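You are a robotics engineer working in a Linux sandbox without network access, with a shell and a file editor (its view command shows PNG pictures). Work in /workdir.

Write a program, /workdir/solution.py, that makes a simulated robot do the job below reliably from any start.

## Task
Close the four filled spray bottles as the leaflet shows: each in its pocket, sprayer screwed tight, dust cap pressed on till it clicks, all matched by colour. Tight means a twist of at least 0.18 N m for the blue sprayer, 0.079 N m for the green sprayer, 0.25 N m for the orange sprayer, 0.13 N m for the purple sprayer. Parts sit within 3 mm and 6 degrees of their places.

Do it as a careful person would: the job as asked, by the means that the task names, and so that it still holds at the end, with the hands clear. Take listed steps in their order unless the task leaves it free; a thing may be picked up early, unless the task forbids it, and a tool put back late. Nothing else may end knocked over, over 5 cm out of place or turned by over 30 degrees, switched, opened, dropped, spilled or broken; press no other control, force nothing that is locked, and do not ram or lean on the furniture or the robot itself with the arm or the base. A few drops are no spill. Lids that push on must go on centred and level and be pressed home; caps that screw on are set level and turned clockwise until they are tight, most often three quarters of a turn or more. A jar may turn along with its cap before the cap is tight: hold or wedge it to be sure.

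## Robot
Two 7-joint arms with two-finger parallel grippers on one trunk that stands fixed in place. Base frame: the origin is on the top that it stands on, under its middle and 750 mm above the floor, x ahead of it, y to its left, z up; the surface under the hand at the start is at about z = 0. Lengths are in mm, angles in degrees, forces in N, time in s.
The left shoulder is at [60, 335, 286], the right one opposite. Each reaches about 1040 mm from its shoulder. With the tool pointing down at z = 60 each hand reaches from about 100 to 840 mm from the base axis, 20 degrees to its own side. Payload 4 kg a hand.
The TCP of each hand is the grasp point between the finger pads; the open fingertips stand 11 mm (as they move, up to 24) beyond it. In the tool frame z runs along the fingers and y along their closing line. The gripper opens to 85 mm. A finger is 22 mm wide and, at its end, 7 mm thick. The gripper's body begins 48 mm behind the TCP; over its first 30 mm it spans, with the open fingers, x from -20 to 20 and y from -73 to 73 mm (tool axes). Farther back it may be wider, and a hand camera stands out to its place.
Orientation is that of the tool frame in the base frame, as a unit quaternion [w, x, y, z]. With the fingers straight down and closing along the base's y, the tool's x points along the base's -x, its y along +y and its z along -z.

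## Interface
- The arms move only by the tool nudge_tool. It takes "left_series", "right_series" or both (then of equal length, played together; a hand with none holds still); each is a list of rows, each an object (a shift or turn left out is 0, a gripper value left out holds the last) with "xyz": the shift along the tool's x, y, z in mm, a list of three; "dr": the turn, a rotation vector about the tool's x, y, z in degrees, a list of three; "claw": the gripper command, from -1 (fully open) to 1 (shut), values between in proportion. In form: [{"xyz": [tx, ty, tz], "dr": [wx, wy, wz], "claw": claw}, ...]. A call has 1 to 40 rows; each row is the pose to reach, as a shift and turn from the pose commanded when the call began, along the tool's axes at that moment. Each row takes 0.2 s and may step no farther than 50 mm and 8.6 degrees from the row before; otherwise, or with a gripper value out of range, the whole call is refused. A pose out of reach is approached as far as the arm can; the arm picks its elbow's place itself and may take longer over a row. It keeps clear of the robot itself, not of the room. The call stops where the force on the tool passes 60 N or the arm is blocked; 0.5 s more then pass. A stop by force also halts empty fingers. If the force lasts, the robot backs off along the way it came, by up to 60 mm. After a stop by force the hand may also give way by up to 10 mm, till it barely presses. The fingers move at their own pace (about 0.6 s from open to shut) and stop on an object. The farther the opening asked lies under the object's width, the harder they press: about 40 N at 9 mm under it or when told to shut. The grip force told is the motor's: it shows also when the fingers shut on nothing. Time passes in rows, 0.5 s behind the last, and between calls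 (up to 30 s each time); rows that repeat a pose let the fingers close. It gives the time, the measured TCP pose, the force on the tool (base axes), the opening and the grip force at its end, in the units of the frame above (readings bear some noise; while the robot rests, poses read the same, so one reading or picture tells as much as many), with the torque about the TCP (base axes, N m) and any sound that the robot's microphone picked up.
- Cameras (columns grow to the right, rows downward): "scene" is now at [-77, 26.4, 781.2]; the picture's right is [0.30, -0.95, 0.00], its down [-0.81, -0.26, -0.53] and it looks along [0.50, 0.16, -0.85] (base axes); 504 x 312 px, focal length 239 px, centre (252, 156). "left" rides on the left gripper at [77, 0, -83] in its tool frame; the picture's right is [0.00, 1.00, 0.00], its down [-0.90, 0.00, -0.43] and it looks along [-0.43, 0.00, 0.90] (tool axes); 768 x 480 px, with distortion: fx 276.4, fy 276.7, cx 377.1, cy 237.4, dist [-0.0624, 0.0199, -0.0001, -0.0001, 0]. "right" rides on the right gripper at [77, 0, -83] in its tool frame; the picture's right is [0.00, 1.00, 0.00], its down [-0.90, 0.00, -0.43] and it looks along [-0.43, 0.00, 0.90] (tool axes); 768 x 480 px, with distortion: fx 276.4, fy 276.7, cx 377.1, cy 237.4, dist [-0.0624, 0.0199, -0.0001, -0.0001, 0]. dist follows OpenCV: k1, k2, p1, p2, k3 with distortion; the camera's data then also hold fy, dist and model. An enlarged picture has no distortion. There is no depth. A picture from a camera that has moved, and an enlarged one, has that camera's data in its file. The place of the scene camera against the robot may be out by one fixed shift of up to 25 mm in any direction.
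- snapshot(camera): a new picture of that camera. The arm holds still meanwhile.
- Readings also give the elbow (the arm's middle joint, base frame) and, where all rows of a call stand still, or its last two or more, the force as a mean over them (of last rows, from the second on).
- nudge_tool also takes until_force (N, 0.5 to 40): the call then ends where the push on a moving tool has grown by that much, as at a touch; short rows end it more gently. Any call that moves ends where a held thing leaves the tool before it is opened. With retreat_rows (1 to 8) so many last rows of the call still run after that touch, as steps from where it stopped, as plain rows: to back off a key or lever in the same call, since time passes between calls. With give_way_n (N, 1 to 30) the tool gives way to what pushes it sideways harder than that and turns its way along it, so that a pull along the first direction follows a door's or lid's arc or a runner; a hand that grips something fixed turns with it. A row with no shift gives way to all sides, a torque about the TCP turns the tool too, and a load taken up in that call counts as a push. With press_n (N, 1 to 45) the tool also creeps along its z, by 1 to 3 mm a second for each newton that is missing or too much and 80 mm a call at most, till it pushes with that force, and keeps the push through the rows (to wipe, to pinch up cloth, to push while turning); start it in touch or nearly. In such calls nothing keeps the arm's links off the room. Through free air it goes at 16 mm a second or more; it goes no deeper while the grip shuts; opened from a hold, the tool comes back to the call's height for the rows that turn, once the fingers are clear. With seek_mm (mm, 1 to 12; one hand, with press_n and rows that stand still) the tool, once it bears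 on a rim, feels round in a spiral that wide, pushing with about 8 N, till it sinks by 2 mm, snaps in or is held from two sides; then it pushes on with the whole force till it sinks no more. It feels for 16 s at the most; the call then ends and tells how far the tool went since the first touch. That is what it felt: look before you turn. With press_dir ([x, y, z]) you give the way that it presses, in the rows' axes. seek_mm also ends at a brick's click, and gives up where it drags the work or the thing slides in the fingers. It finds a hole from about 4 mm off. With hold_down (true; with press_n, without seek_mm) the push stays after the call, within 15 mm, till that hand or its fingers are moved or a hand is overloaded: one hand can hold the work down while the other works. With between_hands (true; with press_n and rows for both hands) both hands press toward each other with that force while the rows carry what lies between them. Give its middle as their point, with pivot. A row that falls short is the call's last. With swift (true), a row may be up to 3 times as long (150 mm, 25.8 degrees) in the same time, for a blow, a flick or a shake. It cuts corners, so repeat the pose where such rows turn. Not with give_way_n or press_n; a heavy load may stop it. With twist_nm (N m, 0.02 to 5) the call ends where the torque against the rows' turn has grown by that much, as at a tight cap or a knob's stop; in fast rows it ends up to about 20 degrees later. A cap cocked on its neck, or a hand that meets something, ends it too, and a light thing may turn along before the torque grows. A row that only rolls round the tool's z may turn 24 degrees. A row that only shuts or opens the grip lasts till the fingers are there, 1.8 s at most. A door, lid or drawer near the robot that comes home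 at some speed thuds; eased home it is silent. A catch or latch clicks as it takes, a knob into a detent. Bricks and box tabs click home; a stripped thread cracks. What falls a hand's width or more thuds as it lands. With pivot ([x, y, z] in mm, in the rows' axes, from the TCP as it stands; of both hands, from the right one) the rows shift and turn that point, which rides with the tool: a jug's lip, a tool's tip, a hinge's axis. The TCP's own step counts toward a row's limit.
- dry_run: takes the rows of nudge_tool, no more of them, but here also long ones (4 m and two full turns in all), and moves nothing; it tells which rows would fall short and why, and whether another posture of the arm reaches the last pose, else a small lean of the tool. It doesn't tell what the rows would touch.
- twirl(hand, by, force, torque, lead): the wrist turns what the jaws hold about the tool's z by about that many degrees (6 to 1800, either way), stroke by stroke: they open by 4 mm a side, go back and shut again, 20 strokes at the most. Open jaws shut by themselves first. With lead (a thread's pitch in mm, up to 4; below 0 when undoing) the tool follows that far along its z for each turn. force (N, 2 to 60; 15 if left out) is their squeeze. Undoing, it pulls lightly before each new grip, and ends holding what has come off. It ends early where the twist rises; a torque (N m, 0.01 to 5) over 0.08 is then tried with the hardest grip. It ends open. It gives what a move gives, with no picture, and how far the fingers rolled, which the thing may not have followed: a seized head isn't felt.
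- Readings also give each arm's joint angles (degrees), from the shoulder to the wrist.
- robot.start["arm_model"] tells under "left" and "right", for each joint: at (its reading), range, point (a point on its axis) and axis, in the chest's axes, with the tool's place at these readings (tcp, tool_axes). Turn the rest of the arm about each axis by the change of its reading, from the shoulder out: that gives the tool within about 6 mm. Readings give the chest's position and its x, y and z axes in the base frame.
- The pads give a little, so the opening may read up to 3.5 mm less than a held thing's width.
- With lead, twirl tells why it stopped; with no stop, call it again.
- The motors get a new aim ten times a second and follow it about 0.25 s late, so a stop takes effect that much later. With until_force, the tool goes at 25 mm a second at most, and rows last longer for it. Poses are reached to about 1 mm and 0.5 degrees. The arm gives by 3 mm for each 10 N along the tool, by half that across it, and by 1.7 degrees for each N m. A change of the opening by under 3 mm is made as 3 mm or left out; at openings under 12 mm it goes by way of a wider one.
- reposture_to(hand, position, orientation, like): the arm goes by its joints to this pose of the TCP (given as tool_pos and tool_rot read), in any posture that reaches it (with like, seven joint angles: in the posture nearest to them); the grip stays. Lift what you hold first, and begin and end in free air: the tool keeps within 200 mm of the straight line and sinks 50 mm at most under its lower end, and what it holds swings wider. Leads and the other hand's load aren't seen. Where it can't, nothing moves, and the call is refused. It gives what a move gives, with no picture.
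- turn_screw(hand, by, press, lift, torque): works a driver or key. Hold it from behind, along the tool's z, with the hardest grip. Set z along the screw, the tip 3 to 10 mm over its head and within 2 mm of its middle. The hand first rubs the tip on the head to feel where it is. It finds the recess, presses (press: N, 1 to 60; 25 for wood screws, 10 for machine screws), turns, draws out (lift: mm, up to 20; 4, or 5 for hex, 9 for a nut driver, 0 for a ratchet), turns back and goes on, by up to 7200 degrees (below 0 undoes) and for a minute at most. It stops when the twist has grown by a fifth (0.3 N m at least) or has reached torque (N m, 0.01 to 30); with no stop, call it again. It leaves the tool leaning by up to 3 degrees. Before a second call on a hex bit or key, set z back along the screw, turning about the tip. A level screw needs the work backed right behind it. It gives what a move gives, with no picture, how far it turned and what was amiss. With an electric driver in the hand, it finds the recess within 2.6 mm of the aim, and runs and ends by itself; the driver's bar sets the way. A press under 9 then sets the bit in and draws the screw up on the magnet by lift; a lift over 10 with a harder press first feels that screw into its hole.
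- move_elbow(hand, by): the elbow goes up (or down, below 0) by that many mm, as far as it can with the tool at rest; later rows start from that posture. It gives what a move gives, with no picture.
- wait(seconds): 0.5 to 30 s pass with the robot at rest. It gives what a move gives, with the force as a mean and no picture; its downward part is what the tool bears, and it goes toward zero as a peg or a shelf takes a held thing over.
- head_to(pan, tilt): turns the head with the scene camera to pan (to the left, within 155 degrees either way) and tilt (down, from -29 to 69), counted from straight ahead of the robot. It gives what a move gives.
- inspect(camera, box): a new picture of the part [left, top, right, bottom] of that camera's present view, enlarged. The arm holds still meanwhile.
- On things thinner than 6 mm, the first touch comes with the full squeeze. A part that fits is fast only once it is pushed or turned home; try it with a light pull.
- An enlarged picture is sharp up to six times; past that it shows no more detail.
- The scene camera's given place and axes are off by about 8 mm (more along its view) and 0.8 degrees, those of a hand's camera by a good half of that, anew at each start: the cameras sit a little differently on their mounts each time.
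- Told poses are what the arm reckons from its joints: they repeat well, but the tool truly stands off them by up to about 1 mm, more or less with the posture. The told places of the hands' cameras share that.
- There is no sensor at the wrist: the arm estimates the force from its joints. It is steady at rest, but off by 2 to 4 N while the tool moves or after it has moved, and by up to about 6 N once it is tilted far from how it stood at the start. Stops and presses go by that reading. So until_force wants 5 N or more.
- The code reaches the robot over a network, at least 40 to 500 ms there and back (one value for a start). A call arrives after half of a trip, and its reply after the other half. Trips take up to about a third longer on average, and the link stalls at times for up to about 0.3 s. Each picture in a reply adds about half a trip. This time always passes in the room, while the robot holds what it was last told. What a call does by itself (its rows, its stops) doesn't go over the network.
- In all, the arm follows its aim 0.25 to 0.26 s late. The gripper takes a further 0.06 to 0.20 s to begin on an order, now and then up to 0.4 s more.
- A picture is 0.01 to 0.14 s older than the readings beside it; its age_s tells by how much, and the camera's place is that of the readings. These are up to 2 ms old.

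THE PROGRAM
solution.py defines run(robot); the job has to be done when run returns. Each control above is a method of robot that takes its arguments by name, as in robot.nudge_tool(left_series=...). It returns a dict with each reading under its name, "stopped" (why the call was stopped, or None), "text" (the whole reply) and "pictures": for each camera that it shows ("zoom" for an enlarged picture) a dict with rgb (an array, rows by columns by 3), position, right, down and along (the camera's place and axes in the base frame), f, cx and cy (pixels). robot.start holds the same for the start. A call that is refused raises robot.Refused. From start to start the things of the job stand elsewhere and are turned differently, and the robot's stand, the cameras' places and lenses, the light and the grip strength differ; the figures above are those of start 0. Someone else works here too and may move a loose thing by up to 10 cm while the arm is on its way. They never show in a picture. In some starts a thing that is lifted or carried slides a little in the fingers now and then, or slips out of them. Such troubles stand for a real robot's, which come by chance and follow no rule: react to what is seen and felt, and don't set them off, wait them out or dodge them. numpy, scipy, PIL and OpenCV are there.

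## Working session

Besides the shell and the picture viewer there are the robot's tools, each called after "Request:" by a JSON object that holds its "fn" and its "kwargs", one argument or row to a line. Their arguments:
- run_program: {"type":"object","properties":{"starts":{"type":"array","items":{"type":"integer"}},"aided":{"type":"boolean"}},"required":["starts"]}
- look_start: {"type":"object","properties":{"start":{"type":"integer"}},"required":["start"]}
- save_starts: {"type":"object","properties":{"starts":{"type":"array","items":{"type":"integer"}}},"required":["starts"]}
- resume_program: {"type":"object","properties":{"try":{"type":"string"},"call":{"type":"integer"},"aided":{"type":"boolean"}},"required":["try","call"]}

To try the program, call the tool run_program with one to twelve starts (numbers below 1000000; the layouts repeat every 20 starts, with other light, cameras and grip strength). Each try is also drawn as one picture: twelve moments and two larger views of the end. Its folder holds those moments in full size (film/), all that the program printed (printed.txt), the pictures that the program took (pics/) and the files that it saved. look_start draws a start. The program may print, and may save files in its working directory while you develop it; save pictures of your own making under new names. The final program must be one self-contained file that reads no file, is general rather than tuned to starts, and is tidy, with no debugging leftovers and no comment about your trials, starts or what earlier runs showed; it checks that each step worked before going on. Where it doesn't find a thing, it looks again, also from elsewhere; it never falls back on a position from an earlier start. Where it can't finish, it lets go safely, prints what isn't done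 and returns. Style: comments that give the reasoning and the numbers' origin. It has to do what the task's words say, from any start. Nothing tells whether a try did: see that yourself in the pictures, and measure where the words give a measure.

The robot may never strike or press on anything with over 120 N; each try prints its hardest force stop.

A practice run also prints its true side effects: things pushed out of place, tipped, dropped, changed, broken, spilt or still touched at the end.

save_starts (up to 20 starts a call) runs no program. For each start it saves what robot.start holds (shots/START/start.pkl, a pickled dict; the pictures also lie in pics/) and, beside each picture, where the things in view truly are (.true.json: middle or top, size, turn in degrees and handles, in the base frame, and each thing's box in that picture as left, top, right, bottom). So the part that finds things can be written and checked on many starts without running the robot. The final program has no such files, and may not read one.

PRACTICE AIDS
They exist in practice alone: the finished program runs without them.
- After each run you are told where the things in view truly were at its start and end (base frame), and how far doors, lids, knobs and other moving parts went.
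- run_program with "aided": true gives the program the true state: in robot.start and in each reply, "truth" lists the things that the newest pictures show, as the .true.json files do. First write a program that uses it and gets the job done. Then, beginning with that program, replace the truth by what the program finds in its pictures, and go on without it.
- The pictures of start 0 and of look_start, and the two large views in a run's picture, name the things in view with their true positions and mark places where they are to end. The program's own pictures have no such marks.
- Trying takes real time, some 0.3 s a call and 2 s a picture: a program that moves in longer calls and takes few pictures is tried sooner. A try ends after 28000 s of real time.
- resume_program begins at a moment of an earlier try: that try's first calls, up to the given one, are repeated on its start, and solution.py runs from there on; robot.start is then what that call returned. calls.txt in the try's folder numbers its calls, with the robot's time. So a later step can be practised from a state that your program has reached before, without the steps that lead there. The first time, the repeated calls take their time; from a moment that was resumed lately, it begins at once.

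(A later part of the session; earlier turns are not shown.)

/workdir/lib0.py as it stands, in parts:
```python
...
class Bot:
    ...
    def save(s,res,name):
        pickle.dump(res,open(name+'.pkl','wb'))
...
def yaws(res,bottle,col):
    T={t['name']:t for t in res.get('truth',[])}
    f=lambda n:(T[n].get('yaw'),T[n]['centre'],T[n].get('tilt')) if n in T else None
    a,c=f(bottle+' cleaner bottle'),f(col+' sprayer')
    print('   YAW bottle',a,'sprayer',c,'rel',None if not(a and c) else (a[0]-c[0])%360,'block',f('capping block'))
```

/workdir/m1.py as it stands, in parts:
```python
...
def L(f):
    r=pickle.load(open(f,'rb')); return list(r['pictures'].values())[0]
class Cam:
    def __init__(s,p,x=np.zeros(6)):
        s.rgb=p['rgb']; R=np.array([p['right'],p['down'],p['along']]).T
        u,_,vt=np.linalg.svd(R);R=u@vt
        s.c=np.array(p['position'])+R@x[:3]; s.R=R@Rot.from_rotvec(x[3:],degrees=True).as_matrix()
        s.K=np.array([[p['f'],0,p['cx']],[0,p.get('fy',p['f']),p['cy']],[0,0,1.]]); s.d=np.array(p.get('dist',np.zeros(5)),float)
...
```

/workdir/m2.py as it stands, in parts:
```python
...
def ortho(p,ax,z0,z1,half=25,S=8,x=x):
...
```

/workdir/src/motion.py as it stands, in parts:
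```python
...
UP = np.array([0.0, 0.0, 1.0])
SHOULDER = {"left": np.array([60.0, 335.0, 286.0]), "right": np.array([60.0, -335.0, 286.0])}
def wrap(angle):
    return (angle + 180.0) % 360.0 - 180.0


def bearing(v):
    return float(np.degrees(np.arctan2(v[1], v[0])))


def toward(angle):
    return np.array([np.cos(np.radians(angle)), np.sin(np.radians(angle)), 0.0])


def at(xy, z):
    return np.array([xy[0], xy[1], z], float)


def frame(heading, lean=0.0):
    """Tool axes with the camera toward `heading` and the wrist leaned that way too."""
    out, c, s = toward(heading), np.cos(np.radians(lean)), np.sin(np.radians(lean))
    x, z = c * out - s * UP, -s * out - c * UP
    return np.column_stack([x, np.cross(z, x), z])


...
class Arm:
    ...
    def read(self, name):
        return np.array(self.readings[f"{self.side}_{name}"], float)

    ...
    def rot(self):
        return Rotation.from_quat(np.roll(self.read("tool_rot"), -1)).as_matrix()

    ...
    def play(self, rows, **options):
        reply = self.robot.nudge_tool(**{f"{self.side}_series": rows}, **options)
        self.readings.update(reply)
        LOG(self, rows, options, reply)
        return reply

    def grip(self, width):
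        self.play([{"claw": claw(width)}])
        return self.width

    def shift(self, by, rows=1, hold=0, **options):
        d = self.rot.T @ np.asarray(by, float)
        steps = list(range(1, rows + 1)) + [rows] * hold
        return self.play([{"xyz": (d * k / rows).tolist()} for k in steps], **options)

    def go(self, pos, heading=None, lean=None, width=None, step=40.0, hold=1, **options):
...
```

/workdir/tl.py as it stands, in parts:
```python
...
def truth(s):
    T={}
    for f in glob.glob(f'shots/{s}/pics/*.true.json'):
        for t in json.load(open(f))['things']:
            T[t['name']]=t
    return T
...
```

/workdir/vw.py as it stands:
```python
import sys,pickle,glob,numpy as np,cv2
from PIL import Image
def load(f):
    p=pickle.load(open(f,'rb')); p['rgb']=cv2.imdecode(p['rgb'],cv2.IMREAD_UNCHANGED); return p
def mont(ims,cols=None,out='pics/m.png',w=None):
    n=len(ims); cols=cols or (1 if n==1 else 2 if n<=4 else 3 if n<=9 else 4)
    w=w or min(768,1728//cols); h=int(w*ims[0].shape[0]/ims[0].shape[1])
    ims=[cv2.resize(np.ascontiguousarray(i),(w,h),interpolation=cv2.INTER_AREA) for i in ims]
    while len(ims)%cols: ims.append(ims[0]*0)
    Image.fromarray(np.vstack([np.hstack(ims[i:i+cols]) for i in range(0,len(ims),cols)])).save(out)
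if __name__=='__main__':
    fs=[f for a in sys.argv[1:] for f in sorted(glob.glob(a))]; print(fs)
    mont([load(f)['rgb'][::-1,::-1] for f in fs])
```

```bash
cd /workdir; cat > src/vision.py <<'E'

HUE = {"orange": 24.0, "green": 144.0, "blue": 214.0, "purple": 264.0}
ARC = np.radians(np.arange(0.0, 360.0, 10.0))


class View:
    def __init__(self, picture, tool_rot, mount):
        self.rgb = cv2.GaussianBlur(picture["rgb"].astype(np.float32), (0, 0), 0.6)
        u, _, vt = np.linalg.svd(np.array([picture["right"], picture["down"], picture["along"]]).T)
        self.told_eye, self.told_axes = np.array(picture["position"], float), u @ vt
        self.focal = np.array([picture["f"], picture.get("fy", picture["f"])])
        self.centre = np.array([picture["cx"], picture["cy"]])
        self.dist = np.array(picture.get("dist", np.zeros(5)), float)
        self.tool_rot, self.tints = tool_rot, {}
        self.aim(mount)

    def aim(self, mount):
        self.eye = self.told_eye + self.tool_rot @ mount[:3]
        self.axes = Rotation.from_rotvec(self.tool_rot @ mount[3:], degrees=True).as_matrix() @ self.told_axes

    def project(self, points):
        q = (points - self.eye) @ self.axes
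        x = np.clip(q[..., :2] / np.maximum(q[..., 2:], 1e-3), -3.0, 3.0)
        k1, k2, p1, p2, k3 = self.dist
        r2 = (x * x).sum(-1, keepdims=True)
        skew = np.array([p2, p1])
        x = x * (1 + r2 * (k1 + r2 * (k2 + r2 * k3)) + 2 * (x @ skew)[..., None]) + r2 * skew
        return x * self.focal + self.centre

    def tint(self, colour):
        if colour not in self.tints:
            r, g, b = np.moveaxis(self.rgb, -1, 0)
            chroma = ((r - (g + b) / 2) + 0.866j * (g - b)) * np.exp(-1j * np.radians(HUE[colour]))
            self.tints[colour] = np.maximum(chroma.real - 1.5 * np.abs(chroma.imag), 0).astype(np.float32)
        return self.tints[colour]

    def sample(self, colour, uv):
        return map_coordinates(self.tint(colour), [uv[..., 1], uv[..., 0]], order=1, cval=np.nan)


def spokes(angles):
    return np.stack([np.cos(angles), np.sin(angles), 0 * angles], -1)


def ring(eye):
    s = spokes(ARC)
    return np.vstack([30.5 * s, 24.0 * s]), np.vstack([3.0 * s, -3.0 * s])


def band(eye):
    s = spokes(np.arctan2(eye[1], eye[0]) + np.radians(np.linspace(-65, 65, 20)))
    up = np.tile(4.5 * UP, (len(s), 1))
    return np.vstack([19.6 * s + 55.5 * UP, 19.6 * s + 45.5 * UP]), np.vstack([up, -up])


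def stack(*drums):
    def outline(eye):
        facing, away = np.arctan2(eye[1], eye[0]), np.hypot(eye[0], eye[1])
        points, outward = [], []
        for r, low, high in drums:
            s = spokes(ARC + facing)
            points += [r * s + low * UP, r * s + high * UP]
            outward += [s, s]
            if away > r:
                for side in spokes(facing + np.array([1, -1]) * np.arccos(r / away)):
                    z = np.arange(low + 1.0, high, 2.0)
                    points.append(r * side + z[:, None] * UP)
                    outward.append(np.tile(side, (len(z), 1)))
        points, outward = np.vstack(points), np.vstack(outward)
        # Keep the points just outside of which the line of sight misses every drum.
        ray = points + 0.2 * outward - eye
        free = np.ones(len(points), bool)
        for r, low, high in drums:
            ends = np.sort((np.array([low, high]) - eye[2]) / ray[:, 2:], axis=1)
            t = np.clip(-(ray[:, :2] @ eye[:2]) / (ray[:, :2] ** 2).sum(1), ends[:, 0], ends[:, 1])
            free &= np.linalg.norm(eye[:2] + t[:, None] * ray[:, :2], axis=1) > r
        return points[free], 2.2 * outward[free]
    return outline


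sprayer = stack((11.0, 0.0, 16.0), (8.25, 16.0, 22.5), (6.65, 22.5, 41.0))
cap = stack((9.75, 0.0, 28.5))


def match(view, shape, colour, foot, shifts):
    points, outward = shape(view.eye - foot)
    points = points[::2] + (foot + shifts)[:, None]
    inner = view.sample(colour, view.project(points - outward[::2]))
    outer = view.sample(colour, view.project(points + outward[::2]))
    return np.nan_to_num(np.clip((inner - outer) / np.maximum(inner, 40.0), -0.8, 0.8) / 0.8).mean(1)


def search(view, shape, colour, around, radius, count=1):
    grid = np.mgrid[-15:16:2, -15:16:2, :1].reshape(3, -1).T.astype(float)
    n = int(np.ceil((radius - 16) / 32))
    found = []
    for tile in around + 32.0 * np.mgrid[-n:n + 1, -n:n + 1, :1].reshape(3, -1).T:
        if np.linalg.norm(tile - around) > radius + 20:
            continue
        box = view.project(tile + shape(view.eye - tile)[0][::5] + grid[[0, 15, -16, -1], None]).reshape(-1, 2)
        (u0, v0), (u1, v1) = np.maximum(box.min(0), 0).astype(int), np.maximum(box.max(0), 0).astype(int)
        if view.tint(colour)[v0:v1, u0:u1].max(initial=0) < 20:
            continue
        score = match(view, shape, colour, tile, grid)
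        found.append((float(score.max()), tile + grid[score.argmax()]))
    best = []
    for score, foot in sorted(found, key=lambda f: -f[0]):
        if len(best) < count and all(np.linalg.norm(foot - other) > 20 for _, other in best):
            best.append((score, foot))
    return best


def edges(view, shape, colour, foot, rot=np.eye(3), reach=2.0):
    points, outward = shape((view.eye - foot) @ rot)
    world, outward = foot + points @ rot.T, outward @ rot.T
    uv = view.project(world)
    sight = world - view.eye
    normal = view.project(world + 0.1 * outward) - uv
    normal /= np.linalg.norm(normal, axis=1, keepdims=True) + 1e-9
    scale = view.focal[0] / np.median(sight @ view.axes[:, 2])
    span = max(3.0, reach * scale)
    steps = np.arange(-span - 1.0, span + 1.01, 0.25)
    profile = view.sample(colour, uv[:, None] + steps[:, None] * normal[:, None])
    seen = np.isfinite(profile).all(1)
    profile = np.nan_to_num(profile)
    fall = profile[:, :-8] - profile[:, 8:]
    peak = fall.argmax(1)
    strength = fall.max(1)
    weight = np.maximum(fall - 0.5 * strength[:, None], 0) * (np.abs(np.arange(fall.shape[1]) - peak[:, None]) <= 8)
    offset = (weight * steps[4:-4]).sum(1) / (weight.sum(1) + 1e-9)
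    good = seen & (strength > 8) & (peak > 0) & (peak < fall.shape[1] - 1)
    return points[good], (uv + offset[:, None] * normal)[good], normal[good], len(points), scale


def misfit(view, found, foot, rot=np.eye(3)):
    points, uv, normal, _, scale = found
    return ((view.project(foot + points @ rot.T) - uv) * normal).sum(1)


def refine(view, shape, colour, foot):
    share = 0.0
    for reach in (2.5, 1.5):
        found = edges(view, shape, colour, foot, reach=reach)
        if len(found[0]) < 10:
            return foot, 0.0
        fit = least_squares(lambda d: misfit(view, found, foot + at(d, 0)), np.zeros(2), loss="cauchy", f_scale=0.7)
        foot = foot + at(fit.x, 0)
        share = (np.abs(fit.fun) < max(1.0, 0.6 * found[4])).sum() / found[3]
    return foot, share
E
cat > vt.py <<'E'
import glob,pickle,sys,time
exec(open('src/motion.py').read()); exec(open('src/vision.py').read())
from vw import *
def view(f,mount=np.zeros(6)):
    p=load(f); v=View(p,p['tool'][1],mount); v.truth={t['name']:t for t in p['truth'] or []}; v.tool=p['tool']; v.side=p['side']; return v
def draw(v,items,S=2,box=None):
    im=cv2.resize(np.clip(v.rgb*1.3,0,255).astype(np.uint8),None,fx=S,fy=S,interpolation=cv2.INTER_CUBIC)
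    for it in items:
        shape,foot=it[:2]; rot=it[2] if len(it)>2 else np.eye(3)
        for u in v.project(foot+shape((v.eye-foot)@rot)[0]@rot.T): cv2.circle(im,tuple(int(round(a)) for a in (u+.5)*S-.5),1,(255,255,0),-1)
    if box is not None: im=im[max(0,int(box[1]*S)):int(box[3]*S),max(0,int(box[0]*S)):int(box[2]*S)]
    return im[::-1,::-1]
BOT={'blue':'fresh','green':'mint','orange':'orange','purple':'lavender'}
E
python3 - <<'E'
from vt import *
for f in sorted(glob.glob('runs/014_start*/00*.pkl')):
    v=view(f); print(f); t=time.time()
    for c in HUE:
        b=search(v,ring,c,np.array([280,220,30.]),220,3)
        o=[(round(s,2),p[:2].round().tolist()) for s,p in b]; p,sh=refine(v,ring,c,b[0][1])
        print(' ',c,o,p.round(1),round(sh,2))
        if 'ls' in f:
            for n,shape in (('sprayer',sprayer),('dust cap',cap)):
                b=search(v,shape,c,np.array([280,450,82.]),200,3); p,sh=refine(v,shape,c,b[0][1])
                print('     ',n,[(round(s,2),p[:2].round().tolist()) for s,p in b],p.round(1),round(sh,2),v.truth.get(c+' '+n,{}).get('centre'))
    print(time.time()-t)
E
```

```text
runs/014_start1/001_rs.pkl
  orange [(1.0, [213.0, 307.0]), (0.15, [175.0, 341.0]), (0.15, [255.0, 339.0])] [213.8 307.7  30. ] 1.0
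  green [(1.0, [289.0, 233.0]), (0.14, [239.0, 251.0]), (0.13, [239.0, 217.0])] [288.2 232.7  30. ] 1.0
  blue [(0.97, [289.0, 307.0]), (0.14, [237.0, 307.0]), (0.13, [261.0, 353.0])] [288.4 307.4  30. ] 1.0
  purple [(1.0, [213.0, 233.0]), (0.15, [165.0, 215.0]), (0.15, [189.0, 279.0])] [213.8 233.   30. ] 1.0
0.8299980163574219
runs/014_start1/002_ls.pkl
  orange [(1.0, [217.0, 311.0]), (0.22, [241.0, 25.0]), (0.18, [345.0, -5.0])] [216.5 312.2  30. ] 1.0
      sprayer [(0.95, [201.0, 469.0]), (0.83, [311.0, 497.0]), (0.41, [261.0, 325.0])] [202.2 468.7  82. ] 1.0 [201.0, 464.0, 57.0]
      dust cap [(1.0, [311.0, 495.0]), (0.8, [203.0, 469.0]), (0.46, [247.0, 349.0])] [311.2 496.7  82. ] 0.93 [309.0, 492.0, 96.0]
  green [(1.0, [291.0, 237.0]), (0.18, [359.0, 71.0]), (0.14, [341.0, 219.0])] [291.5 236.4  30. ] 1.0
      sprayer [(0.88, [349.0, 437.0]), (0.48, [259.0, 509.0]), (0.36, [325.0, 269.0])] [349.6 436.8  82. ] 0.92 [347.0, 433.0, 57.0]
      dust cap [(0.84, [351.0, 437.0]), (0.74, [263.0, 507.0]), (0.45, [325.0, 271.0])] [350.9 436.2  82. ] 0.65 [260.0, 502.0, 96.0]
  blue [(0.94, [291.0, 311.0]), (0.25, [253.0, 91.0]), (0.16, [277.0, 139.0])] [291.7 311.8  30. ] 1.0
      sprayer [(0.93, [251.0, 459.0]), (0.63, [213.0, 517.0]), (0.51, [325.0, 327.0])] [251.4 458.2  82. ] 0.99 [249.0, 453.0, 57.0]
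      dust cap [(0.92, [213.0, 517.0]), (0.77, [253.0, 457.0]), (0.44, [327.0, 327.0])] [213.2 517.8  82. ] 1.0 [211.0, 513.0, 96.0]
  purple [(1.0, [217.0, 237.0]), (0.16, [345.0, 5.0]), (0.14, [177.0, 271.0])] [216.3 236.8  30. ] 1.0
      sprayer [(0.9, [299.0, 447.0]), (0.85, [359.0, 487.0]), (0.35, [261.0, 265.0])] [300.6 447.4  82. ] 0.97 [298.0, 443.0, 57.0]
      dust cap [(0.95, [361.0, 485.0]), (0.84, [301.0, 447.0]), (0.43, [263.0, 267.0])] [360.3 486.2  82. ] 1.0 [358.0, 482.0, 96.0]
2.920370101928711
runs/014_start14/001_rs.pkl
  orange [(0.98, [171.0, 253.0]), (0.19, [499.0, 247.0]), (0.19, [461.0, 121.0])] [170.4 252.4  30. ] 0.81
  green [(1.0, [243.0, 179.0]), (0.16, [195.0, 197.0]), (0.15, [195.0, 161.0])] [243.6 179.5  30. ] 0.64
  blue [(1.0, [243.0, 253.0]), (0.14, [203.0, 285.0]), (0.14, [283.0, 285.0])] [243.6 252.6  30. ] 0.94
  purple [(1.0, [171.0, 179.0]), (0.15, [119.0, 179.0]), (0.15, [209.0, 213.0])] [171.  179.3  30. ] 0.67
0.9031822681427002
runs/014_start14/002_ls.pkl
  orange [(0.69, [173.0, 257.0]), (0.26, [445.0, 95.0]), (0.24, [475.0, 105.0])] [171.5 257.4  30. ] 0.71
      sprayer [(0.89, [155.0, 413.0]), (0.74, [255.0, 455.0]), (0.42, [167.0, 315.0])] [156.  412.6  82. ] 0.88 [145.0, 414.0, 57.0]
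      dust cap [(1.0, [257.0, 453.0]), (0.76, [155.0, 413.0]), (0.55, [227.0, 283.0])] [256.3 454.5  82. ] 0.79 [248.0, 458.0, 96.0]
  green [(0.87, [245.0, 183.0]), (0.21, [323.0, 15.0]), (0.15, [503.0, 163.0])] [245.1 182.1  30. ] 0.99
      sprayer [(0.9, [301.0, 401.0]), (0.59, [205.0, 459.0]), (0.18, [271.0, 253.0])] [301.8 401.7  82. ] 0.96 [295.0, 404.0, 57.0]
      dust cap [(0.9, [209.0, 457.0]), (0.82, [301.0, 401.0]), (0.27, [267.0, 243.0])] [207.2 458.   82. ] 0.76 [198.0, 461.0, 96.0]
  blue [(0.98, [247.0, 257.0]), (0.22, [217.0, 17.0]), (0.2, [513.0, 203.0])] [245.8 256.6  30. ] 1.0
      sprayer [(0.98, [203.0, 409.0]), (0.65, [159.0, 461.0]), (0.42, [287.0, 285.0])] [204.7 409.2  82. ] 0.94 [195.0, 411.0, 57.0]
      dust cap [(0.97, [161.0, 461.0]), (0.81, [205.0, 409.0]), (0.46, [267.0, 303.0])] [159.2 461.6  82. ] 0.79 [149.0, 464.0, 96.0]
  purple [(0.99, [171.0, 183.0]), (0.19, [491.0, 197.0]), (0.18, [447.0, 199.0])] [171.2 183.1  30. ] 1.0
      sprayer [(0.88, [253.0, 405.0]), (0.75, [305.0, 451.0]), (0.25, [217.0, 255.0])] [253.  405.3  82. ] 1.0 [245.0, 408.0, 57.0]
      dust cap [(0.95, [305.0, 451.0]), (0.74, [253.0, 405.0]), (0.33, [211.0, 245.0])] [304.9 450.9  82. ] 0.74 [298.0, 454.0, 96.0]
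2.9897332191467285
runs/014_start18/001_rs.pkl
  orange [(1.0, [167.0, 305.0]), (0.19, [513.0, 213.0]), (0.18, [193.0, 351.0])] [166.9 306.5  30. ] 1.0
  green [(1.0, [241.0, 231.0]), (0.15, [203.0, 265.0]), (0.14, [193.0, 213.0])] [242.2 231.   30. ] 1.0
  blue [(0.96, [243.0, 307.0]), (0.17, [477.0, 159.0]), (0.16, [511.0, 163.0])] [242.2 306.3  30. ] 1.0
  purple [(1.0, [165.0, 231.0]), (0.16, [127.0, 265.0]), (0.16, [219.0, 231.0])] [166.8 231.2  30. ] 1.0
0.9366438388824463
runs/014_start18/002_ls.pkl
  orange [(0.76, [173.0, 317.0]), (0.24, [219.0, 35.0]), (0.18, [431.0, 51.0])] [172.3 316.1  30. ] 0.56
      sprayer [(0.82, [157.0, 431.0]), (0.68, [243.0, 491.0]), (0.35, [213.0, 351.0])] [156.4 430.8  82. ] 0.67 [145.0, 426.0, 57.0]
      dust cap [(0.94, [247.0, 489.0]), (0.75, [157.0, 431.0]), (0.45, [213.0, 351.0])] [247.2 489.1  82. ] 0.65 [237.0, 489.0, 96.0]
  green [(0.74, [243.0, 245.0]), (0.17, [323.0, 105.0]), (0.11, [235.0, 295.0])] [243.2 244.1  30. ] 0.61
      sprayer [(0.84, [299.0, 449.0]), (0.51, [195.0, 485.0]), (0.28, [265.0, 289.0])] [299.6 448.5  82. ] 0.76 [293.0, 446.0, 57.0]
      dust cap [(0.86, [299.0, 449.0]), (0.68, [201.0, 483.0]), (0.34, [285.0, 275.0])] [298.6 448.5  82. ] 0.76 [187.0, 482.0, 96.0]
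  blue [(0.95, [245.0, 317.0]), (0.25, [217.0, 99.0]), (0.14, [229.0, 151.0])] [244.5 316.2  30. ] 0.6
      sprayer [(0.93, [205.0, 437.0]), (0.6, [149.0, 479.0]), (0.51, [285.0, 331.0])] [206.2 437.   82. ] 0.81 [194.0, 433.0, 57.0]
      dust cap [(0.9, [153.0, 477.0]), (0.8, [203.0, 437.0]), (0.46, [285.0, 329.0])] [150.9 478.1  82. ] 0.71 [138.0, 475.0, 96.0]
  purple [(0.67, [171.0, 245.0]), (0.14, [323.0, 41.0]), (0.13, [211.0, 213.0])] [170.8 245.7  30. ] 0.61
      sprayer [(0.84, [251.0, 443.0]), (0.57, [291.0, 497.0]), (0.29, [223.0, 273.0])] [250.3 442.9  82. ] 0.68 [244.0, 439.0, 57.0]
      dust cap [(0.8, [293.0, 495.0]), (0.75, [251.0, 443.0]), (0.33, [225.0, 273.0])] [291.4 496.3  82. ] 0.63 [286.0, 496.0, 96.0]
2.9069857597351074
runs/014_start3/001_rs.pkl
  orange [(1.0, [161.0, 311.0]), (0.17, [187.0, 357.0]), (0.15, [313.0, 25.0])] [160.7 310.6  30. ] 1.0
  green [(1.0, [235.0, 235.0]), (0.14, [261.0, 189.0]), (0.14, [285.0, 253.0])] [236.  234.8  30. ] 1.0
  blue [(1.0, [237.0, 311.0]), (0.14, [187.0, 329.0]), (0.14, [245.0, 259.0])] [236.2 310.3  30. ] 1.0
  purple [(1.0, [159.0, 235.0]), (0.14, [121.0, 269.0]), (0.14, [213.0, 235.0])] [160.5 234.9  30. ] 1.0
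0.8008146286010742
runs/014_start3/002_ls.pkl
  orange [(1.0, [171.0, 305.0]), (0.23, [187.0, 19.0]), (0.17, [119.0, 305.0])] [171.1 306.1  30. ] 1.0
      sprayer [(0.91, [169.0, 429.0]), (0.72, [253.0, 507.0]), (0.36, [223.0, 319.0])] [169.3 429.8  82. ] 1.0 [163.0, 429.0, 57.0]
      dust cap [(1.0, [255.0, 505.0]), (0.77, [171.0, 429.0]), (0.46, [223.0, 319.0])] [254.5 505.8  82. ] 1.0 [246.0, 504.0, 96.0]
  green [(0.95, [247.0, 229.0]), (0.18, [313.0, 57.0]), (0.13, [287.0, 195.0])] [247.1 229.4  30. ] 1.0
      sprayer [(0.95, [315.0, 471.0]), (0.55, [203.0, 493.0]), (0.33, [287.0, 261.0])] [316.5 470.6  82. ] 1.0 [308.0, 470.0, 57.0]
      dust cap [(0.85, [317.0, 471.0]), (0.79, [205.0, 493.0]), (0.42, [289.0, 263.0])] [317.3 469.8  82. ] 0.59 [198.0, 491.0, 96.0]
  blue [(0.88, [247.0, 305.0]), (0.26, [207.0, 85.0]), (0.18, [295.0, -1.0])] [247.6 306.2  30. ] 0.82
      sprayer [(0.89, [219.0, 443.0]), (0.59, [157.0, 479.0]), (0.53, [289.0, 321.0])] [218.3 443.5  82. ] 1.0 [211.0, 443.0, 57.0]
      dust cap [(0.88, [157.0, 479.0]), (0.73, [221.0, 443.0]), (0.44, [199.0, 445.0])] [156.7 478.8  82. ] 1.0 [150.0, 477.0, 96.0]
  purple [(0.64, [171.0, 229.0]), (0.18, [293.0, -9.0]), (0.14, [211.0, 195.0])] [170.9 229.3  30. ] 0.64
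      sprayer [(0.91, [267.0, 457.0]), (0.71, [303.0, 519.0]), (0.33, [223.0, 259.0])] [267.3 456.9  82. ] 0.97 [259.0, 456.0, 57.0]
      dust cap [(0.98, [303.0, 519.0]), (0.78, [267.0, 457.0]), (0.35, [225.0, 261.0])] [303.2 519.4  82. ] 1.0 [294.0, 518.0, 96.0]
2.9577267169952393
```

```bash
cd /workdir; python3 - <<'E'
from m1 import *
import pickle
p=L('runs/005_start0/b5.pkl'); print({k:v for k,v in p.items() if k!='rgb'})
x=np.load('calib0.npy')
from m2 import ortho
p4=L('runs/005_start0/b4.pkl')
ims=[ortho(p,[339.5,258.4],20,135),ortho(p,[357,384],20,135),ortho(p4,[339.7,257.7],110,225)]
Image.fromarray(np.hstack(ims)).save('pics/m.png')
E
grep -n "press_n\|roll\|'dr'" runs/012_start0/solution.py | tail -20; sed -n '/^def run/,$p' runs/012_start0/solution.py
```

```text
{'position': array([163.2,  85.5, 153.9]), 'right': array([-0.5003,  0.8658, -0.0036]), 'down': array([0.1386, 0.0841, 0.9868]), 'along': array([ 0.8547,  0.4932, -0.1621]), 'f': 636.2, 'cx': 230.1, 'cy': 378.3, 'age_s': 0.048}
elev 17.0 u [ 0.7  -0.71] dist 249.0
elev 12.0 u [ 0.84 -0.54] dist 358.0
elev -4.0 u [ 0.7  -0.71] dist 249.0
23:        rows=[{'xyz':(d*k/n).tolist(),'dr':(w*k/n).tolist()} for k in list(range(1,n+1))+[n]*hold]
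53:        r=N([{}]*6,'press %d'%P,press_n=min(P,45))
56:        r=N([{'dr':[0,0,5*i]} for i in range(1,7)],'turn'); t1=r['left_wrist_torque'][2]
def run(robot):
    b=Bot(robot); h='left'
    b.last=robot.wait(seconds=0.5)
    N=lambda rows,tag,**k:b.note(robot.nudge_tool(left_series=rows,**k),h,tag)
    for k,P in enumerate([20,30,35,40,45,45,45,52,52,52]):
        b.go(h,[339.2,258.2,125.5],down(-100),hold=2,claw=cl(26))
        grip(b,h,0)
        r=N([{}]*6,'press %d'%P,press_n=min(P,45))
        if P>45: N([{'xyz':[0,0,(P-45)*.33]}]*2,'more')
        if k in(0,4): b.zoom('right',[330,130,530,280],'c%d'%k)
        r=N([{'dr':[0,0,5*i]} for i in range(1,7)],'turn'); t1=r['left_wrist_torque'][2]
        r=b.snap('right','d');yaws(r,'fresh','blue')
        r=N([{'xyz':[0,0,-0.33*P]}],'up'); t2=r['left_wrist_torque'][2]
        r=grip(b,h,26); print('   released',round(t1-t2,2),round(t1-r['left_wrist_torque'][2],2))
```

View /workdir/pics/m.png

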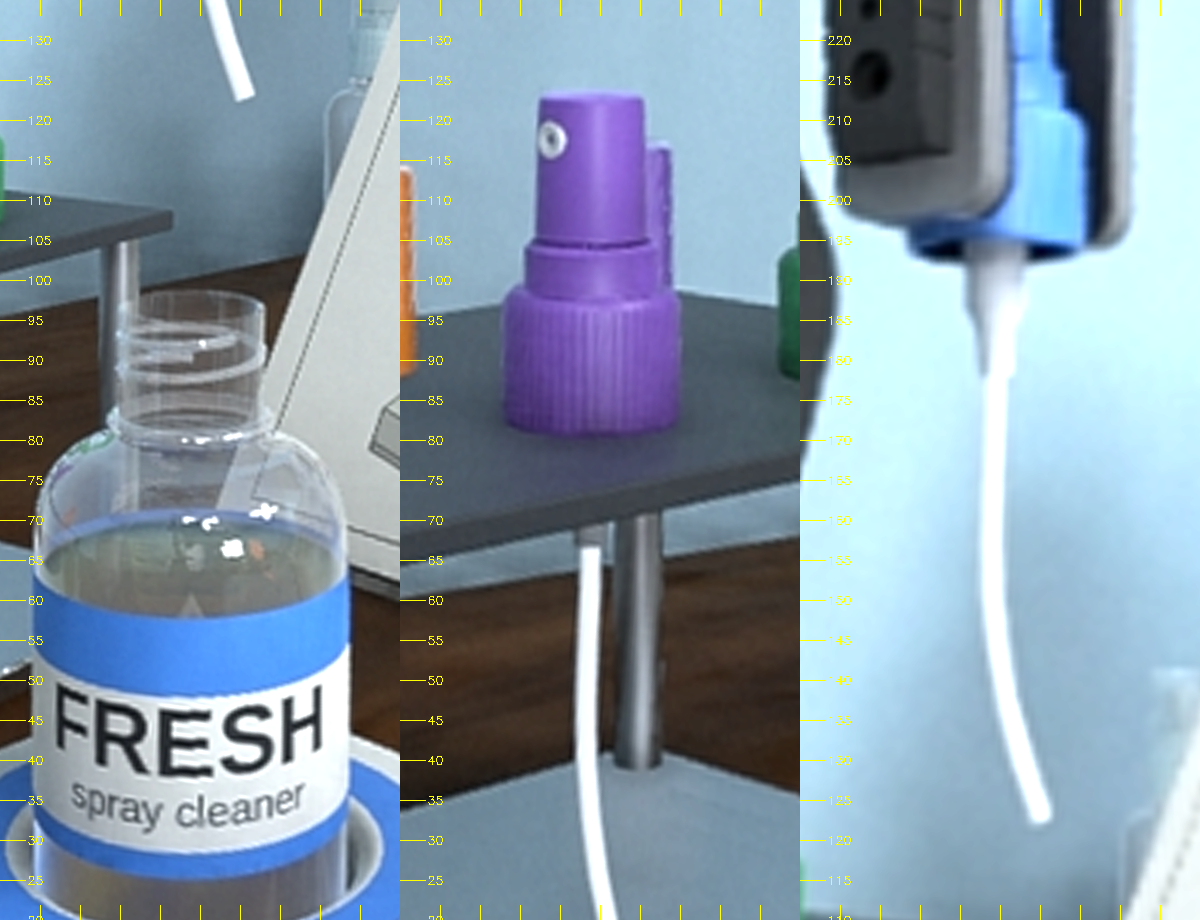

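```bash
cd /workdir; cat > src/job.py <<'E'

COLOURS = ("blue", "green", "orange", "purple")
SHAPE = {"bottle": band, "sprayer": sprayer, "cap": cap}
RING_Z, FLOOR_Z, TRAY_Z, RACK_Z = 30.0, 8.0, 4.0, 82.0
NECK_Z, SET_ON_Z, SCREWED_Z = 96.5, 88.7, 85.0
TIP = 23.5
PARK = {"left": ((230.0, 490.0, 430.0), 20.0), "right": ((330.0, -270.0, 350.0), 45.0)}
PRESS = {"blue": 45.0, "green": 30.0, "orange": 53.0, "purple": 36.0}


class Unfinished(Exception):
    pass


def span(a, b):
    return float(np.linalg.norm(np.asarray(a)[:2] - np.asarray(b)[:2]))


class Job:
    def __init__(self, robot):
        self.robot = robot
        readings = dict(robot.start)
        self.arms = {side: Arm(robot, side, readings) for side in SHOULDER}
        self.left, self.right = self.arms["left"], self.arms["right"]
        self.mount = {side: np.zeros(6) for side in SHOULDER}
        self.pocket, self.place, self.active = {}, {}, None

    def look(self, arm, name="x"):
        reply = self.robot.snapshot(camera=arm.side)
        keep(reply, arm, name, self.mount[arm.side])
        return View(reply["pictures"][arm.side], arm.rot, self.mount[arm.side])

    def park(self, arm):
        pos, heading = PARK[arm.side]
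        if arm.pos[2] < 190:
            arm.go(at(arm.pos, 195.0))
        if arm.side == "left":
            arm.go([340.0, 400.0, 330.0], min(arm.heading, 120.0), 0.0)
        arm.go(pos, heading, 0.0, width=40.0)
        arm.readings.update(self.robot.move_elbow(hand=arm.side, by=100))

    def use(self, arm):
        if self.active is not arm:
            self.park(self.right if arm is self.left else self.left)
            if self.active is not None:
                arm.go([340.0, 400.0, 300.0] if arm is self.left else [320.0, 60.0, 260.0], None, 0.0)
            self.active = arm
        return arm

    def arm_for(self, xy):
        far = span(xy, SHOULDER["right"]) > 690.0 and span(xy, SHOULDER["left"]) > 235.0
        return self.left if far else self.right

    @property
    def block(self):
        return np.mean(list(self.pocket.values()), axis=0)

    def find_rings(self, view, around, radius):
        found = {}
        for colour in COLOURS:
            for score, foot in search(view, ring, colour, at(around.get(colour), RING_Z), radius):
                if score > 0.45:
                    found[colour] = refine(view, ring, colour, foot)[0]
        return found

    def find_block(self):
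        arm = self.use(self.right)
        for pos in ([310.0, 130.0, 320.0], [260.0, 180.0, 280.0], [360.0, 60.0, 340.0]):
            arm.go(pos, 180.0, 0.0, width=85.0, hold=2)
            found = self.find_rings(self.look(arm, "survey"), dict.fromkeys(COLOURS, (280.0, 220.0)), 260.0)
            if len(found) == 4:
                self.pocket = found
                return
        raise Unfinished("the block is not to be seen")

    def calibrate(self, arm):
        shots = []
        for heading in (90.0, 5.0, -80.0)[::1 if arm is self.right else -1]:
            arm.go(at(self.block + 10.0 * toward(heading), 195.0), heading, 0.0, width=85.0, hold=2)
            view = self.look(arm, "calib")
            shots += [(view, c, edges(view, ring, c, foot)) for c, foot in self.find_rings(view, self.pocket, 30.0).items()]
        views = {view for view, _, _ in shots}

        def residuals(x):
            feet = {c: at(xy, RING_Z) for c, xy in zip(COLOURS, x[6:].reshape(4, 2))}
            for view in views:
                view.aim(x[:6])
            gaps = np.sort([span(feet[a], feet[b]) for a in COLOURS for b in COLOURS if a < b])
            square = gaps - 75.0 * np.sqrt([1, 1, 1, 1, 2, 2])
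            return np.concatenate([misfit(view, found, feet[c]) for view, c, found in shots] + [np.repeat(square, 30), x[:6] / 8.0])

        start = np.concatenate([self.mount[arm.side]] + [self.pocket[c][:2] for c in COLOURS])
        fit = least_squares(residuals, start, loss="soft_l1", f_scale=0.5)
        self.mount[arm.side] = fit.x[:6]
        self.pocket = {c: at(xy, RING_Z) for c, xy in zip(COLOURS, fit.x[6:].reshape(4, 2))}
        note("CALIB", arm.side, fit.x[:6].round(2), self.block.round(1), len(shots), np.median(np.abs(fit.fun)).round(3), fit.fun.std().round(3), TRUE.get("capping block"))

    def track_block(self, view):
        found = self.find_rings(view, self.pocket, 14.0)
        if len(found) < 2:
            found = self.find_rings(view, self.pocket, 140.0)
        if len(found) < 2:
            return None
        old, new = (np.array([complex(*d[c][:2]) for c in found]) for d in (self.pocket, found))
        turn = np.vdot(old - old.mean(), new - new.mean())
        before = self.block
        for c, foot in self.pocket.items():
            z = (complex(*foot[:2]) - old.mean()) * turn / abs(turn) + new.mean()
            self.pocket[c] = at((z.real, z.imag), RING_Z)
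        note("BLOCK", len(found), self.block.round(1), (self.block - before).round(1), np.degrees(np.angle(turn)).round(1))
        return span(before, self.block)

    def make_room(self):
        nearest = min(span(p, SHOULDER["left"]) for p in self.pocket.values())
        if nearest > 143.0:
            return
        arm = self.use(self.right)
        a, b = sorted(self.pocket.values(), key=lambda p: -p[0])[:2]
        heading = wrap(2 * (bearing(a - b) + 90.0)) / 2
        wall = (a + b) / 2
        by = next((d for d in range(8, 42) if min(span(p + (d, 0, 0), SHOULDER["left"]) for p in self.pocket.values()) > 148.0), 42)
        arm.go(at(wall, 150.0), heading, 0.0, width=48.0)
        arm.go(at(wall, 62.0), hold=2)
        arm.go(at(wall, 38.0), until_force=10)
        arm.grip(30.0)
        arm.shift((by, 0.0, 0.0), rows=8, hold=1)
        arm.grip(46.0)
        arm.shift(60.0 * UP, rows=3)
        self.pocket = {c: p + (by, 0, 0) for c, p in self.pocket.items()}
        arm.go(at(self.block, 195.0), width=85.0, hold=2)
        self.track_block(self.look(arm, "shifted"))

    def find(self, view, kind, colour, around, radius):
        best = None
        for _, foot in search(view, SHAPE[kind], colour, around, radius, count=3):
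            foot, quality = judge(view, SHAPE[kind], colour, foot)
            rival = {"sprayer": cap, "cap": sprayer}.get(kind)
            other = judge(view, rival, colour, foot)[1] if rival else 0.0
            note("   cand", kind, colour, foot.round(1), round(quality, 2), round(other, 2))
            if quality > max(0.5, other, best[0] if best else 0.0):
                best = quality, foot
        if best:
            note("FIND", kind, colour, best[1].round(1), round(best[0], 2), "err", truth_error(kind, colour, best[1]))
        return best and best[1]

    def survey(self, arm, kind, colours):
        if kind == "bottle":
            around = at(self.block + (50.0, -190.0, 0.0), TRAY_Z)
            poses = [(around + (0, 130, 0), 90.0), (around + (-70, 110, 0), 120.0), (around + (60, 90, 0), 50.0)]
        else:
            around = at(self.block + (20.0, 205.0, 0.0), RACK_Z)
            poses = [(around + (50, -30, 0), 0.0), (around + (20, -90, 0), -70.0), (around + (90, -50, 0), -30.0)]
        missing = list(colours)
        for pos, heading in poses:
            arm.go(at(pos, 200.0 if kind == "bottle" else 250.0), heading, 0.0, width=85.0, hold=2)
            view = self.look(arm, "survey_" + kind)
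            for colour in list(missing):
                foot = self.find(view, kind, colour, around, 220.0)
                if foot is not None:
                    self.place[kind, colour] = foot
                    missing.remove(colour)
            if not missing:
                return
        raise Unfinished(f"the {' and '.join(missing)} {kind} is not to be seen")

    def take(self, arm, kind, colour, heading, lean, grasp, hover, opening, squeeze, size):
        for _ in range(5):
            foot = self.place[kind, colour]
            above = foot + grasp + hover
            arm.go(at(above, max(above[2], min(arm.pos[2], 200.0))), heading, lean, width=opening)
            arm.go(above, heading, lean, hold=2)
            seen = self.find(self.look(arm, f"hover_{kind}_{colour}"), kind, colour, foot, 16.0)
            if seen is None:
                self.survey(arm, kind, [colour])
                continue
            self.place[kind, colour] = seen
            arm.go(at(seen + grasp, above[2] - 5.0), heading, lean, hold=2)
            if arm.go(seen + grasp, heading, lean, step=5.0, hold=2, until_force=8)["stopped"]:
                arm.go(above, heading, lean)
                continue
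            if abs(arm.grip(squeeze) - size) < 3.0:
                held = arm.rot.T @ (seen - arm.pos)
                held[1] = 0.0
                return held
            arm.grip(opening)
            arm.go(at(arm.pos, above[2]), heading, lean)
        raise Unfinished(f"the {colour} {kind} could not be picked up")

    def carry(self, arm, held, foot, heading, lean, **options):
        return arm.go(foot - frame(heading, lean) @ held, heading, lean, **options)

    def in_hand(self, arm, view, kind, colour, held, lean):
        upright = arm.rot @ frame(0.0, lean).T
        foot = arm.pos + arm.rot @ held
        for dof in (3, 5):
            x = np.zeros(5)
            pose = lambda x: (foot + upright @ x[:3], upright @ Rotation.from_rotvec(at(x[3:], 0), degrees=True).as_matrix())
            for reach in (3.0, 1.5):
                found = edges(view, SHAPE[kind], colour, *pose(x), reach=reach)
                if len(found[0]) < 10:
                    note("INHAND none")
                    return
                fit = least_squares(lambda y: misfit(view, found, *pose(np.r_[y, np.zeros(5 - dof)])), x[:dof], loss="cauchy", f_scale=0.7)
                x[:dof] = fit.x
            note("INHAND", kind, colour, dof, x.round(2), "share", ((np.abs(fit.fun) < 1).sum() / found[3]).round(2), "true", upright.T @ -truth_error(kind, colour, foot), "w", arm.width)

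    def seat_bottle(self, colour):
        arm = self.use(self.arm_for(self.pocket[colour]))
        held = self.take(arm, "bottle", colour, 90.0, 0.0, 62.0 * UP, np.array([0.0, 45.0, 75.0]), 60.0, 30.0, 38.8)
        arm.shift(108.0 * UP, rows=6, hold=1)
        self.in_hand(arm, self.look(arm, "lifted_bottle_" + colour), "bottle", colour, held, 0.0)
        heading = 45.0
        self.carry(arm, held, at(self.pocket[colour], 112.0), heading, 0.0, step=20.0)
        self.carry(arm, held, at(self.pocket[colour], 45.0), heading, 0.0, step=20.0, hold=2)
        view = self.look(arm, "over_bottle_" + colour)
        self.in_hand(arm, view, "bottle", colour, held, 0.0)
        self.track_block(view)
        self.carry(arm, held, at(self.pocket[colour], FLOOR_Z - 4.0), heading, 0.0, step=5.0, until_force=8)
        note("FOOT", (arm.pos + arm.rot @ held).round(1))
        arm.grip(52.0)
        arm.shift(70.0 * UP, rows=3)
        arm.go(at(self.pocket[colour] + 35.0 * toward(heading), 150.0), hold=2)
        self.place["bottle", colour] = self.find(self.look(arm, "seated_" + colour), "bottle", colour, at(self.pocket[colour], FLOOR_Z), 10.0)
        arm.go(at(arm.pos, 180.0))

    def rack_heading(self):
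        row = np.array([p[:2] for (kind, _), p in self.place.items() if kind == "sprayer"])
        return wrap(2 * bearing(np.linalg.svd(row - row.mean(0))[2][0])) / 2

    def lean_for(self, poses):
        for lean in np.arange(0.0, 28.0, 2.0):
            wrists = [tips - (TIP + 310.0) * frame(heading, lean)[:, 2] for tips, heading in poses]
            if min(np.linalg.norm(w - SHOULDER["left"]) for w in wrists) > 256.0:
                break
        return float(lean)

    def take_from_rack(self, kind, colour, tips_z, size, squeeze, end_z):
        arm = self.use(self.left)
        bottle = self.place["bottle", colour]
        heading = bearing(bottle - SHOULDER["left"])
        lean = self.lean_for([(self.place[kind, colour] + tips_z * UP, self.row), (at(bottle, end_z + tips_z - 10.0), heading)])
        x, _, z = frame(self.row, lean).T
        grasp = (tips_z + 7.0 * np.sin(np.radians(lean))) * UP - TIP * z - 0.18 * lean * x
        held = self.take(arm, kind, colour, self.row, lean, grasp, 50.0 * UP, 38.0, squeeze, size)
        return arm, held, heading, lean

    def set_sprayer(self, colour):
        arm, held, heading, lean = self.take_from_rack("sprayer", colour, 3.5, 22.0, 10.0, SET_ON_Z)
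        self.in_hand(arm, self.look(arm, "gripped_sprayer_" + colour), "sprayer", colour, held, lean)
        bend = arm.rot.T @ (7.0 * toward(self.row - 90.0))
        arm.shift(35.0 * UP, rows=3)
        arm.shift(45.0 * UP - 0.5 * arm.rot @ bend, rows=5)
        self.carry(arm, held, at(self.place["sprayer", colour], 215.0), self.row, lean, hold=2)
        self.in_hand(arm, self.look(arm, "lifted_sprayer_" + colour), "sprayer", colour, held, lean)
        bottle = self.place["bottle", colour]
        bend = frame(heading, lean) @ bend
        self.carry(arm, held, at(bottle - bend, 215.0), heading, lean, step=25.0)
        self.carry(arm, held, at(bottle - bend, NECK_Z + 80.0), heading, lean, hold=2)
        view = self.look(arm, "over_sprayer_" + colour)
        self.in_hand(arm, view, "sprayer", colour, held, lean)
        bottle = self.find(view, "bottle", colour, bottle, 10.0)
        self.carry(arm, held, at(bottle - bend, NECK_Z + 64.0), heading, lean, step=4.0, until_force=6)
        self.carry(arm, held, at(bottle, NECK_Z + 34.0), heading, lean, step=4.0, until_force=6)
        self.carry(arm, held, at(bottle, NECK_Z + 5.0), heading, lean, step=4.0, hold=2, until_force=6)
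        view = self.look(arm, "near_sprayer_" + colour)
        self.in_hand(arm, view, "sprayer", colour, held, lean)
        self.find(view, "bottle", colour, bottle, 10.0)
        self.carry(arm, held, at(bottle, SET_ON_Z - 5.0), heading, lean, step=3.0, until_force=7)
        note("FOOT", (arm.pos + arm.rot @ held).round(1))
        arm.grip(36.0)
        arm.shift(55.0 * UP, rows=3, hold=2)
        self.place["bottle", colour] = bottle
        self.find(self.look(arm, "set_sprayer_" + colour), "sprayer", colour, at(bottle, SET_ON_Z), 10.0)
        arm.shift(30.0 * UP)

    def screw(self, colour):
        bottle = self.place["bottle", colour]
        arm = self.use(self.arm_for(bottle))
        first, stroke = 90.0, 170.0
        arm.go(at(bottle, 190.0), first, 0.0, width=40.0)
        arm.go(at(bottle, 172.0), first, 0.0, hold=2)
        foot = self.find(self.look(arm, "screw_" + colour), "sprayer", colour, at(bottle, SET_ON_Z), 10.0)
        shoulder = SET_ON_Z + 16.0
        for k in range(4):
            arm.go(at(foot, shoulder + TIP + 12.0), first, 0.0, width=28.0, hold=1)
            arm.go(at(foot, shoulder + TIP + 2.5), first, 0.0, hold=2)
            arm.grip(0.0)
            press = 30.0 if k < 2 else PRESS[colour]
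            arm.play([{}] * 6, press_n=min(press, 45.0))
            if press > 45.0:
                arm.play([{"xyz": [0, 0, 0.33 * (press - 45.0)]}] * 2)
            shoulder = arm.pos[2] - TIP
            rows = [{"xyz": [0, 0, 3.0 * a / 360.0], "dr": [0, 0, a]} for a in np.linspace(0, stroke, 18)[1:]]
            arm.play(rows)
            loaded = arm.read("wrist_torque")[2]
            yaw_note(self.robot, arm, colour)
            arm.shift(0.33 * arm.read("force")[2] * UP)
            arm.grip(28.0)
            note("TWIST", colour, k, round(loaded - arm.read("wrist_torque")[2], 2), "shoulder", round(shoulder, 1))
            arm.shift(8.0 * UP)
            if k < 3:
                arm.play([{"dr": [0, 0, -a]} for a in np.linspace(0, stroke, 9)[1:]])
        arm.go(at(foot, 185.0), None, 0.0)

    def set_cap(self, colour):
        arm, held, heading, lean = self.take_from_rack("cap", colour, 10.0, 19.5, 14.0, SCREWED_Z + 16.0)
        self.in_hand(arm, self.look(arm, "gripped_cap_" + colour), "cap", colour, held, lean)
        arm.shift(62.0 * UP, rows=4)
        bottle = self.place["bottle", colour]
        self.carry(arm, held, at(bottle, 150.0), heading, lean, step=25.0, hold=2)
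        view = self.look(arm, "over_cap_" + colour)
        self.in_hand(arm, view, "cap", colour, held, lean)
        foot = self.find(view, "sprayer", colour, at(bottle, SCREWED_Z), 10.0)
        self.carry(arm, held, at(foot, 131.0), heading, lean, hold=2)
        self.carry(arm, held, at(foot, 96.0), heading, lean, step=3.0, until_force=7)
        note("FOOT", (arm.pos + arm.rot @ held).round(1))
        for _ in range(5):
            arm.shift(-1.6 * UP, hold=1)
        arm.shift(0.33 * arm.read("force")[2] * UP)
        arm.grip(34.0)
        arm.shift(50.0 * UP, rows=3, hold=2)
        self.look(arm, "capped_" + colour)
        note("CAP", TRUE.get(colour + " dust cap"), TRUE.get(colour + " sprayer"))

    def do(self):
        self.find_block()
        self.calibrate(self.right)
        self.make_room()
        self.calibrate(self.use(self.left))
        self.survey(self.use(self.right), "bottle", COLOURS)
        for colour in sorted(COLOURS, key=lambda c: -self.place["bottle", c][1]):
            self.seat_bottle(colour)
        self.survey(self.use(self.left), "sprayer", COLOURS)
        self.row = self.rack_heading()
        for colour in sorted(COLOURS, key=lambda c: -self.place["sprayer", c][0]):
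            self.set_sprayer(colour)
        for colour in sorted(COLOURS, key=lambda c: self.arm_for(self.place["bottle", c]).side):
            self.screw(colour)
        self.survey(self.use(self.left), "cap", COLOURS)
        for colour in sorted(COLOURS, key=lambda c: -self.place["cap", c][0]):
            self.set_cap(colour)
        self.park(self.left)


def run(robot):
    try:
        Job(robot).do()
    except Unfinished as why:
        print("Not done:", why)
E
cat >> src/vision.py <<'E'


def judge(view, shape, colour, foot):
    foot, share = refine(view, shape, colour, foot)
    return foot, (share + match(view, shape, colour, foot, np.zeros((1, 3)))[0]) / 2
E
cat > src/dev.py <<'E'

import pickle
np.set_printoptions(suppress=True,precision=2,linewidth=200)
_LOGF=open('log.txt','w')
TRUE={}
BOT={'blue':'fresh','green':'mint','orange':'orange','purple':'lavender'}
def note(*a):
    print(*a,file=_LOGF,flush=True)
def LOG(arm, rows, options, reply):
    s=arm.side
    extra=[l for l in reply['text'].split('\n') if l and not l.startswith(('left_','right_','chest','head','time','left joints','right joints'))]
    note(f"  [{reply['time']:.0f}] {s[0]} n{len(rows)}", options or '', reply[s+'_tool_pos'], 'h%.0f l%.0f'%(arm.heading,arm.lean), 'j',[round(j) for j in reply[s+'_joint angles']],'F',reply[s+'_force'],'Tz',reply[s+'_wrist_torque'][2],'w',reply[s+'_grip_width'], extra or '')
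NPIC=[0]
def keep(reply, arm, name, mount=None):
    NPIC[0]+=1
    TRUE.clear(); TRUE.update({t['name']:{k:t.get(k) for k in ('centre','yaw','tilt','foot_top_z')} for t in reply.get('truth') or []})
    p=dict(list(reply['pictures'].values())[0]); p['truth']=reply.get('truth'); p['tool']=(arm.pos,arm.rot,arm.width); p['side']=arm.side; p['mount']=mount
    p['rgb']=cv2.imencode('.png',p['rgb'])[1]
    pickle.dump(p,open(f'{NPIC[0]:03d}_{name}.pkl','wb'))
    note('PIC',NPIC[0],name)
    return reply
def truth_error(kind,colour,foot):
    n,h={'bottle':(BOT[colour]+' cleaner bottle',44.2),'sprayer':(colour+' sprayer',-24.8),'cap':(colour+' dust cap',14.2)}[kind]
    if n not in TRUE: return np.full(3,np.nan)
    return (foot-(np.array(TRUE[n]['centre'])-h*UP)).round(1)
def yaw_note(robot,arm,colour):
    if 'truth' not in robot.start: return
    keep(robot.snapshot(camera=arm.side),arm,'yaw')
    a,b=TRUE.get(BOT[colour]+' cleaner bottle'),TRUE.get(colour+' sprayer')
    note('YAW',colour,a,b,a and b and (a['yaw']-b['yaw'])%360)
E
cat > build.sh <<'E'
cat src/motion.py src/vision.py src/dev.py src/job.py > solution.py
E
sh build.sh
```

```text
(no output)
```

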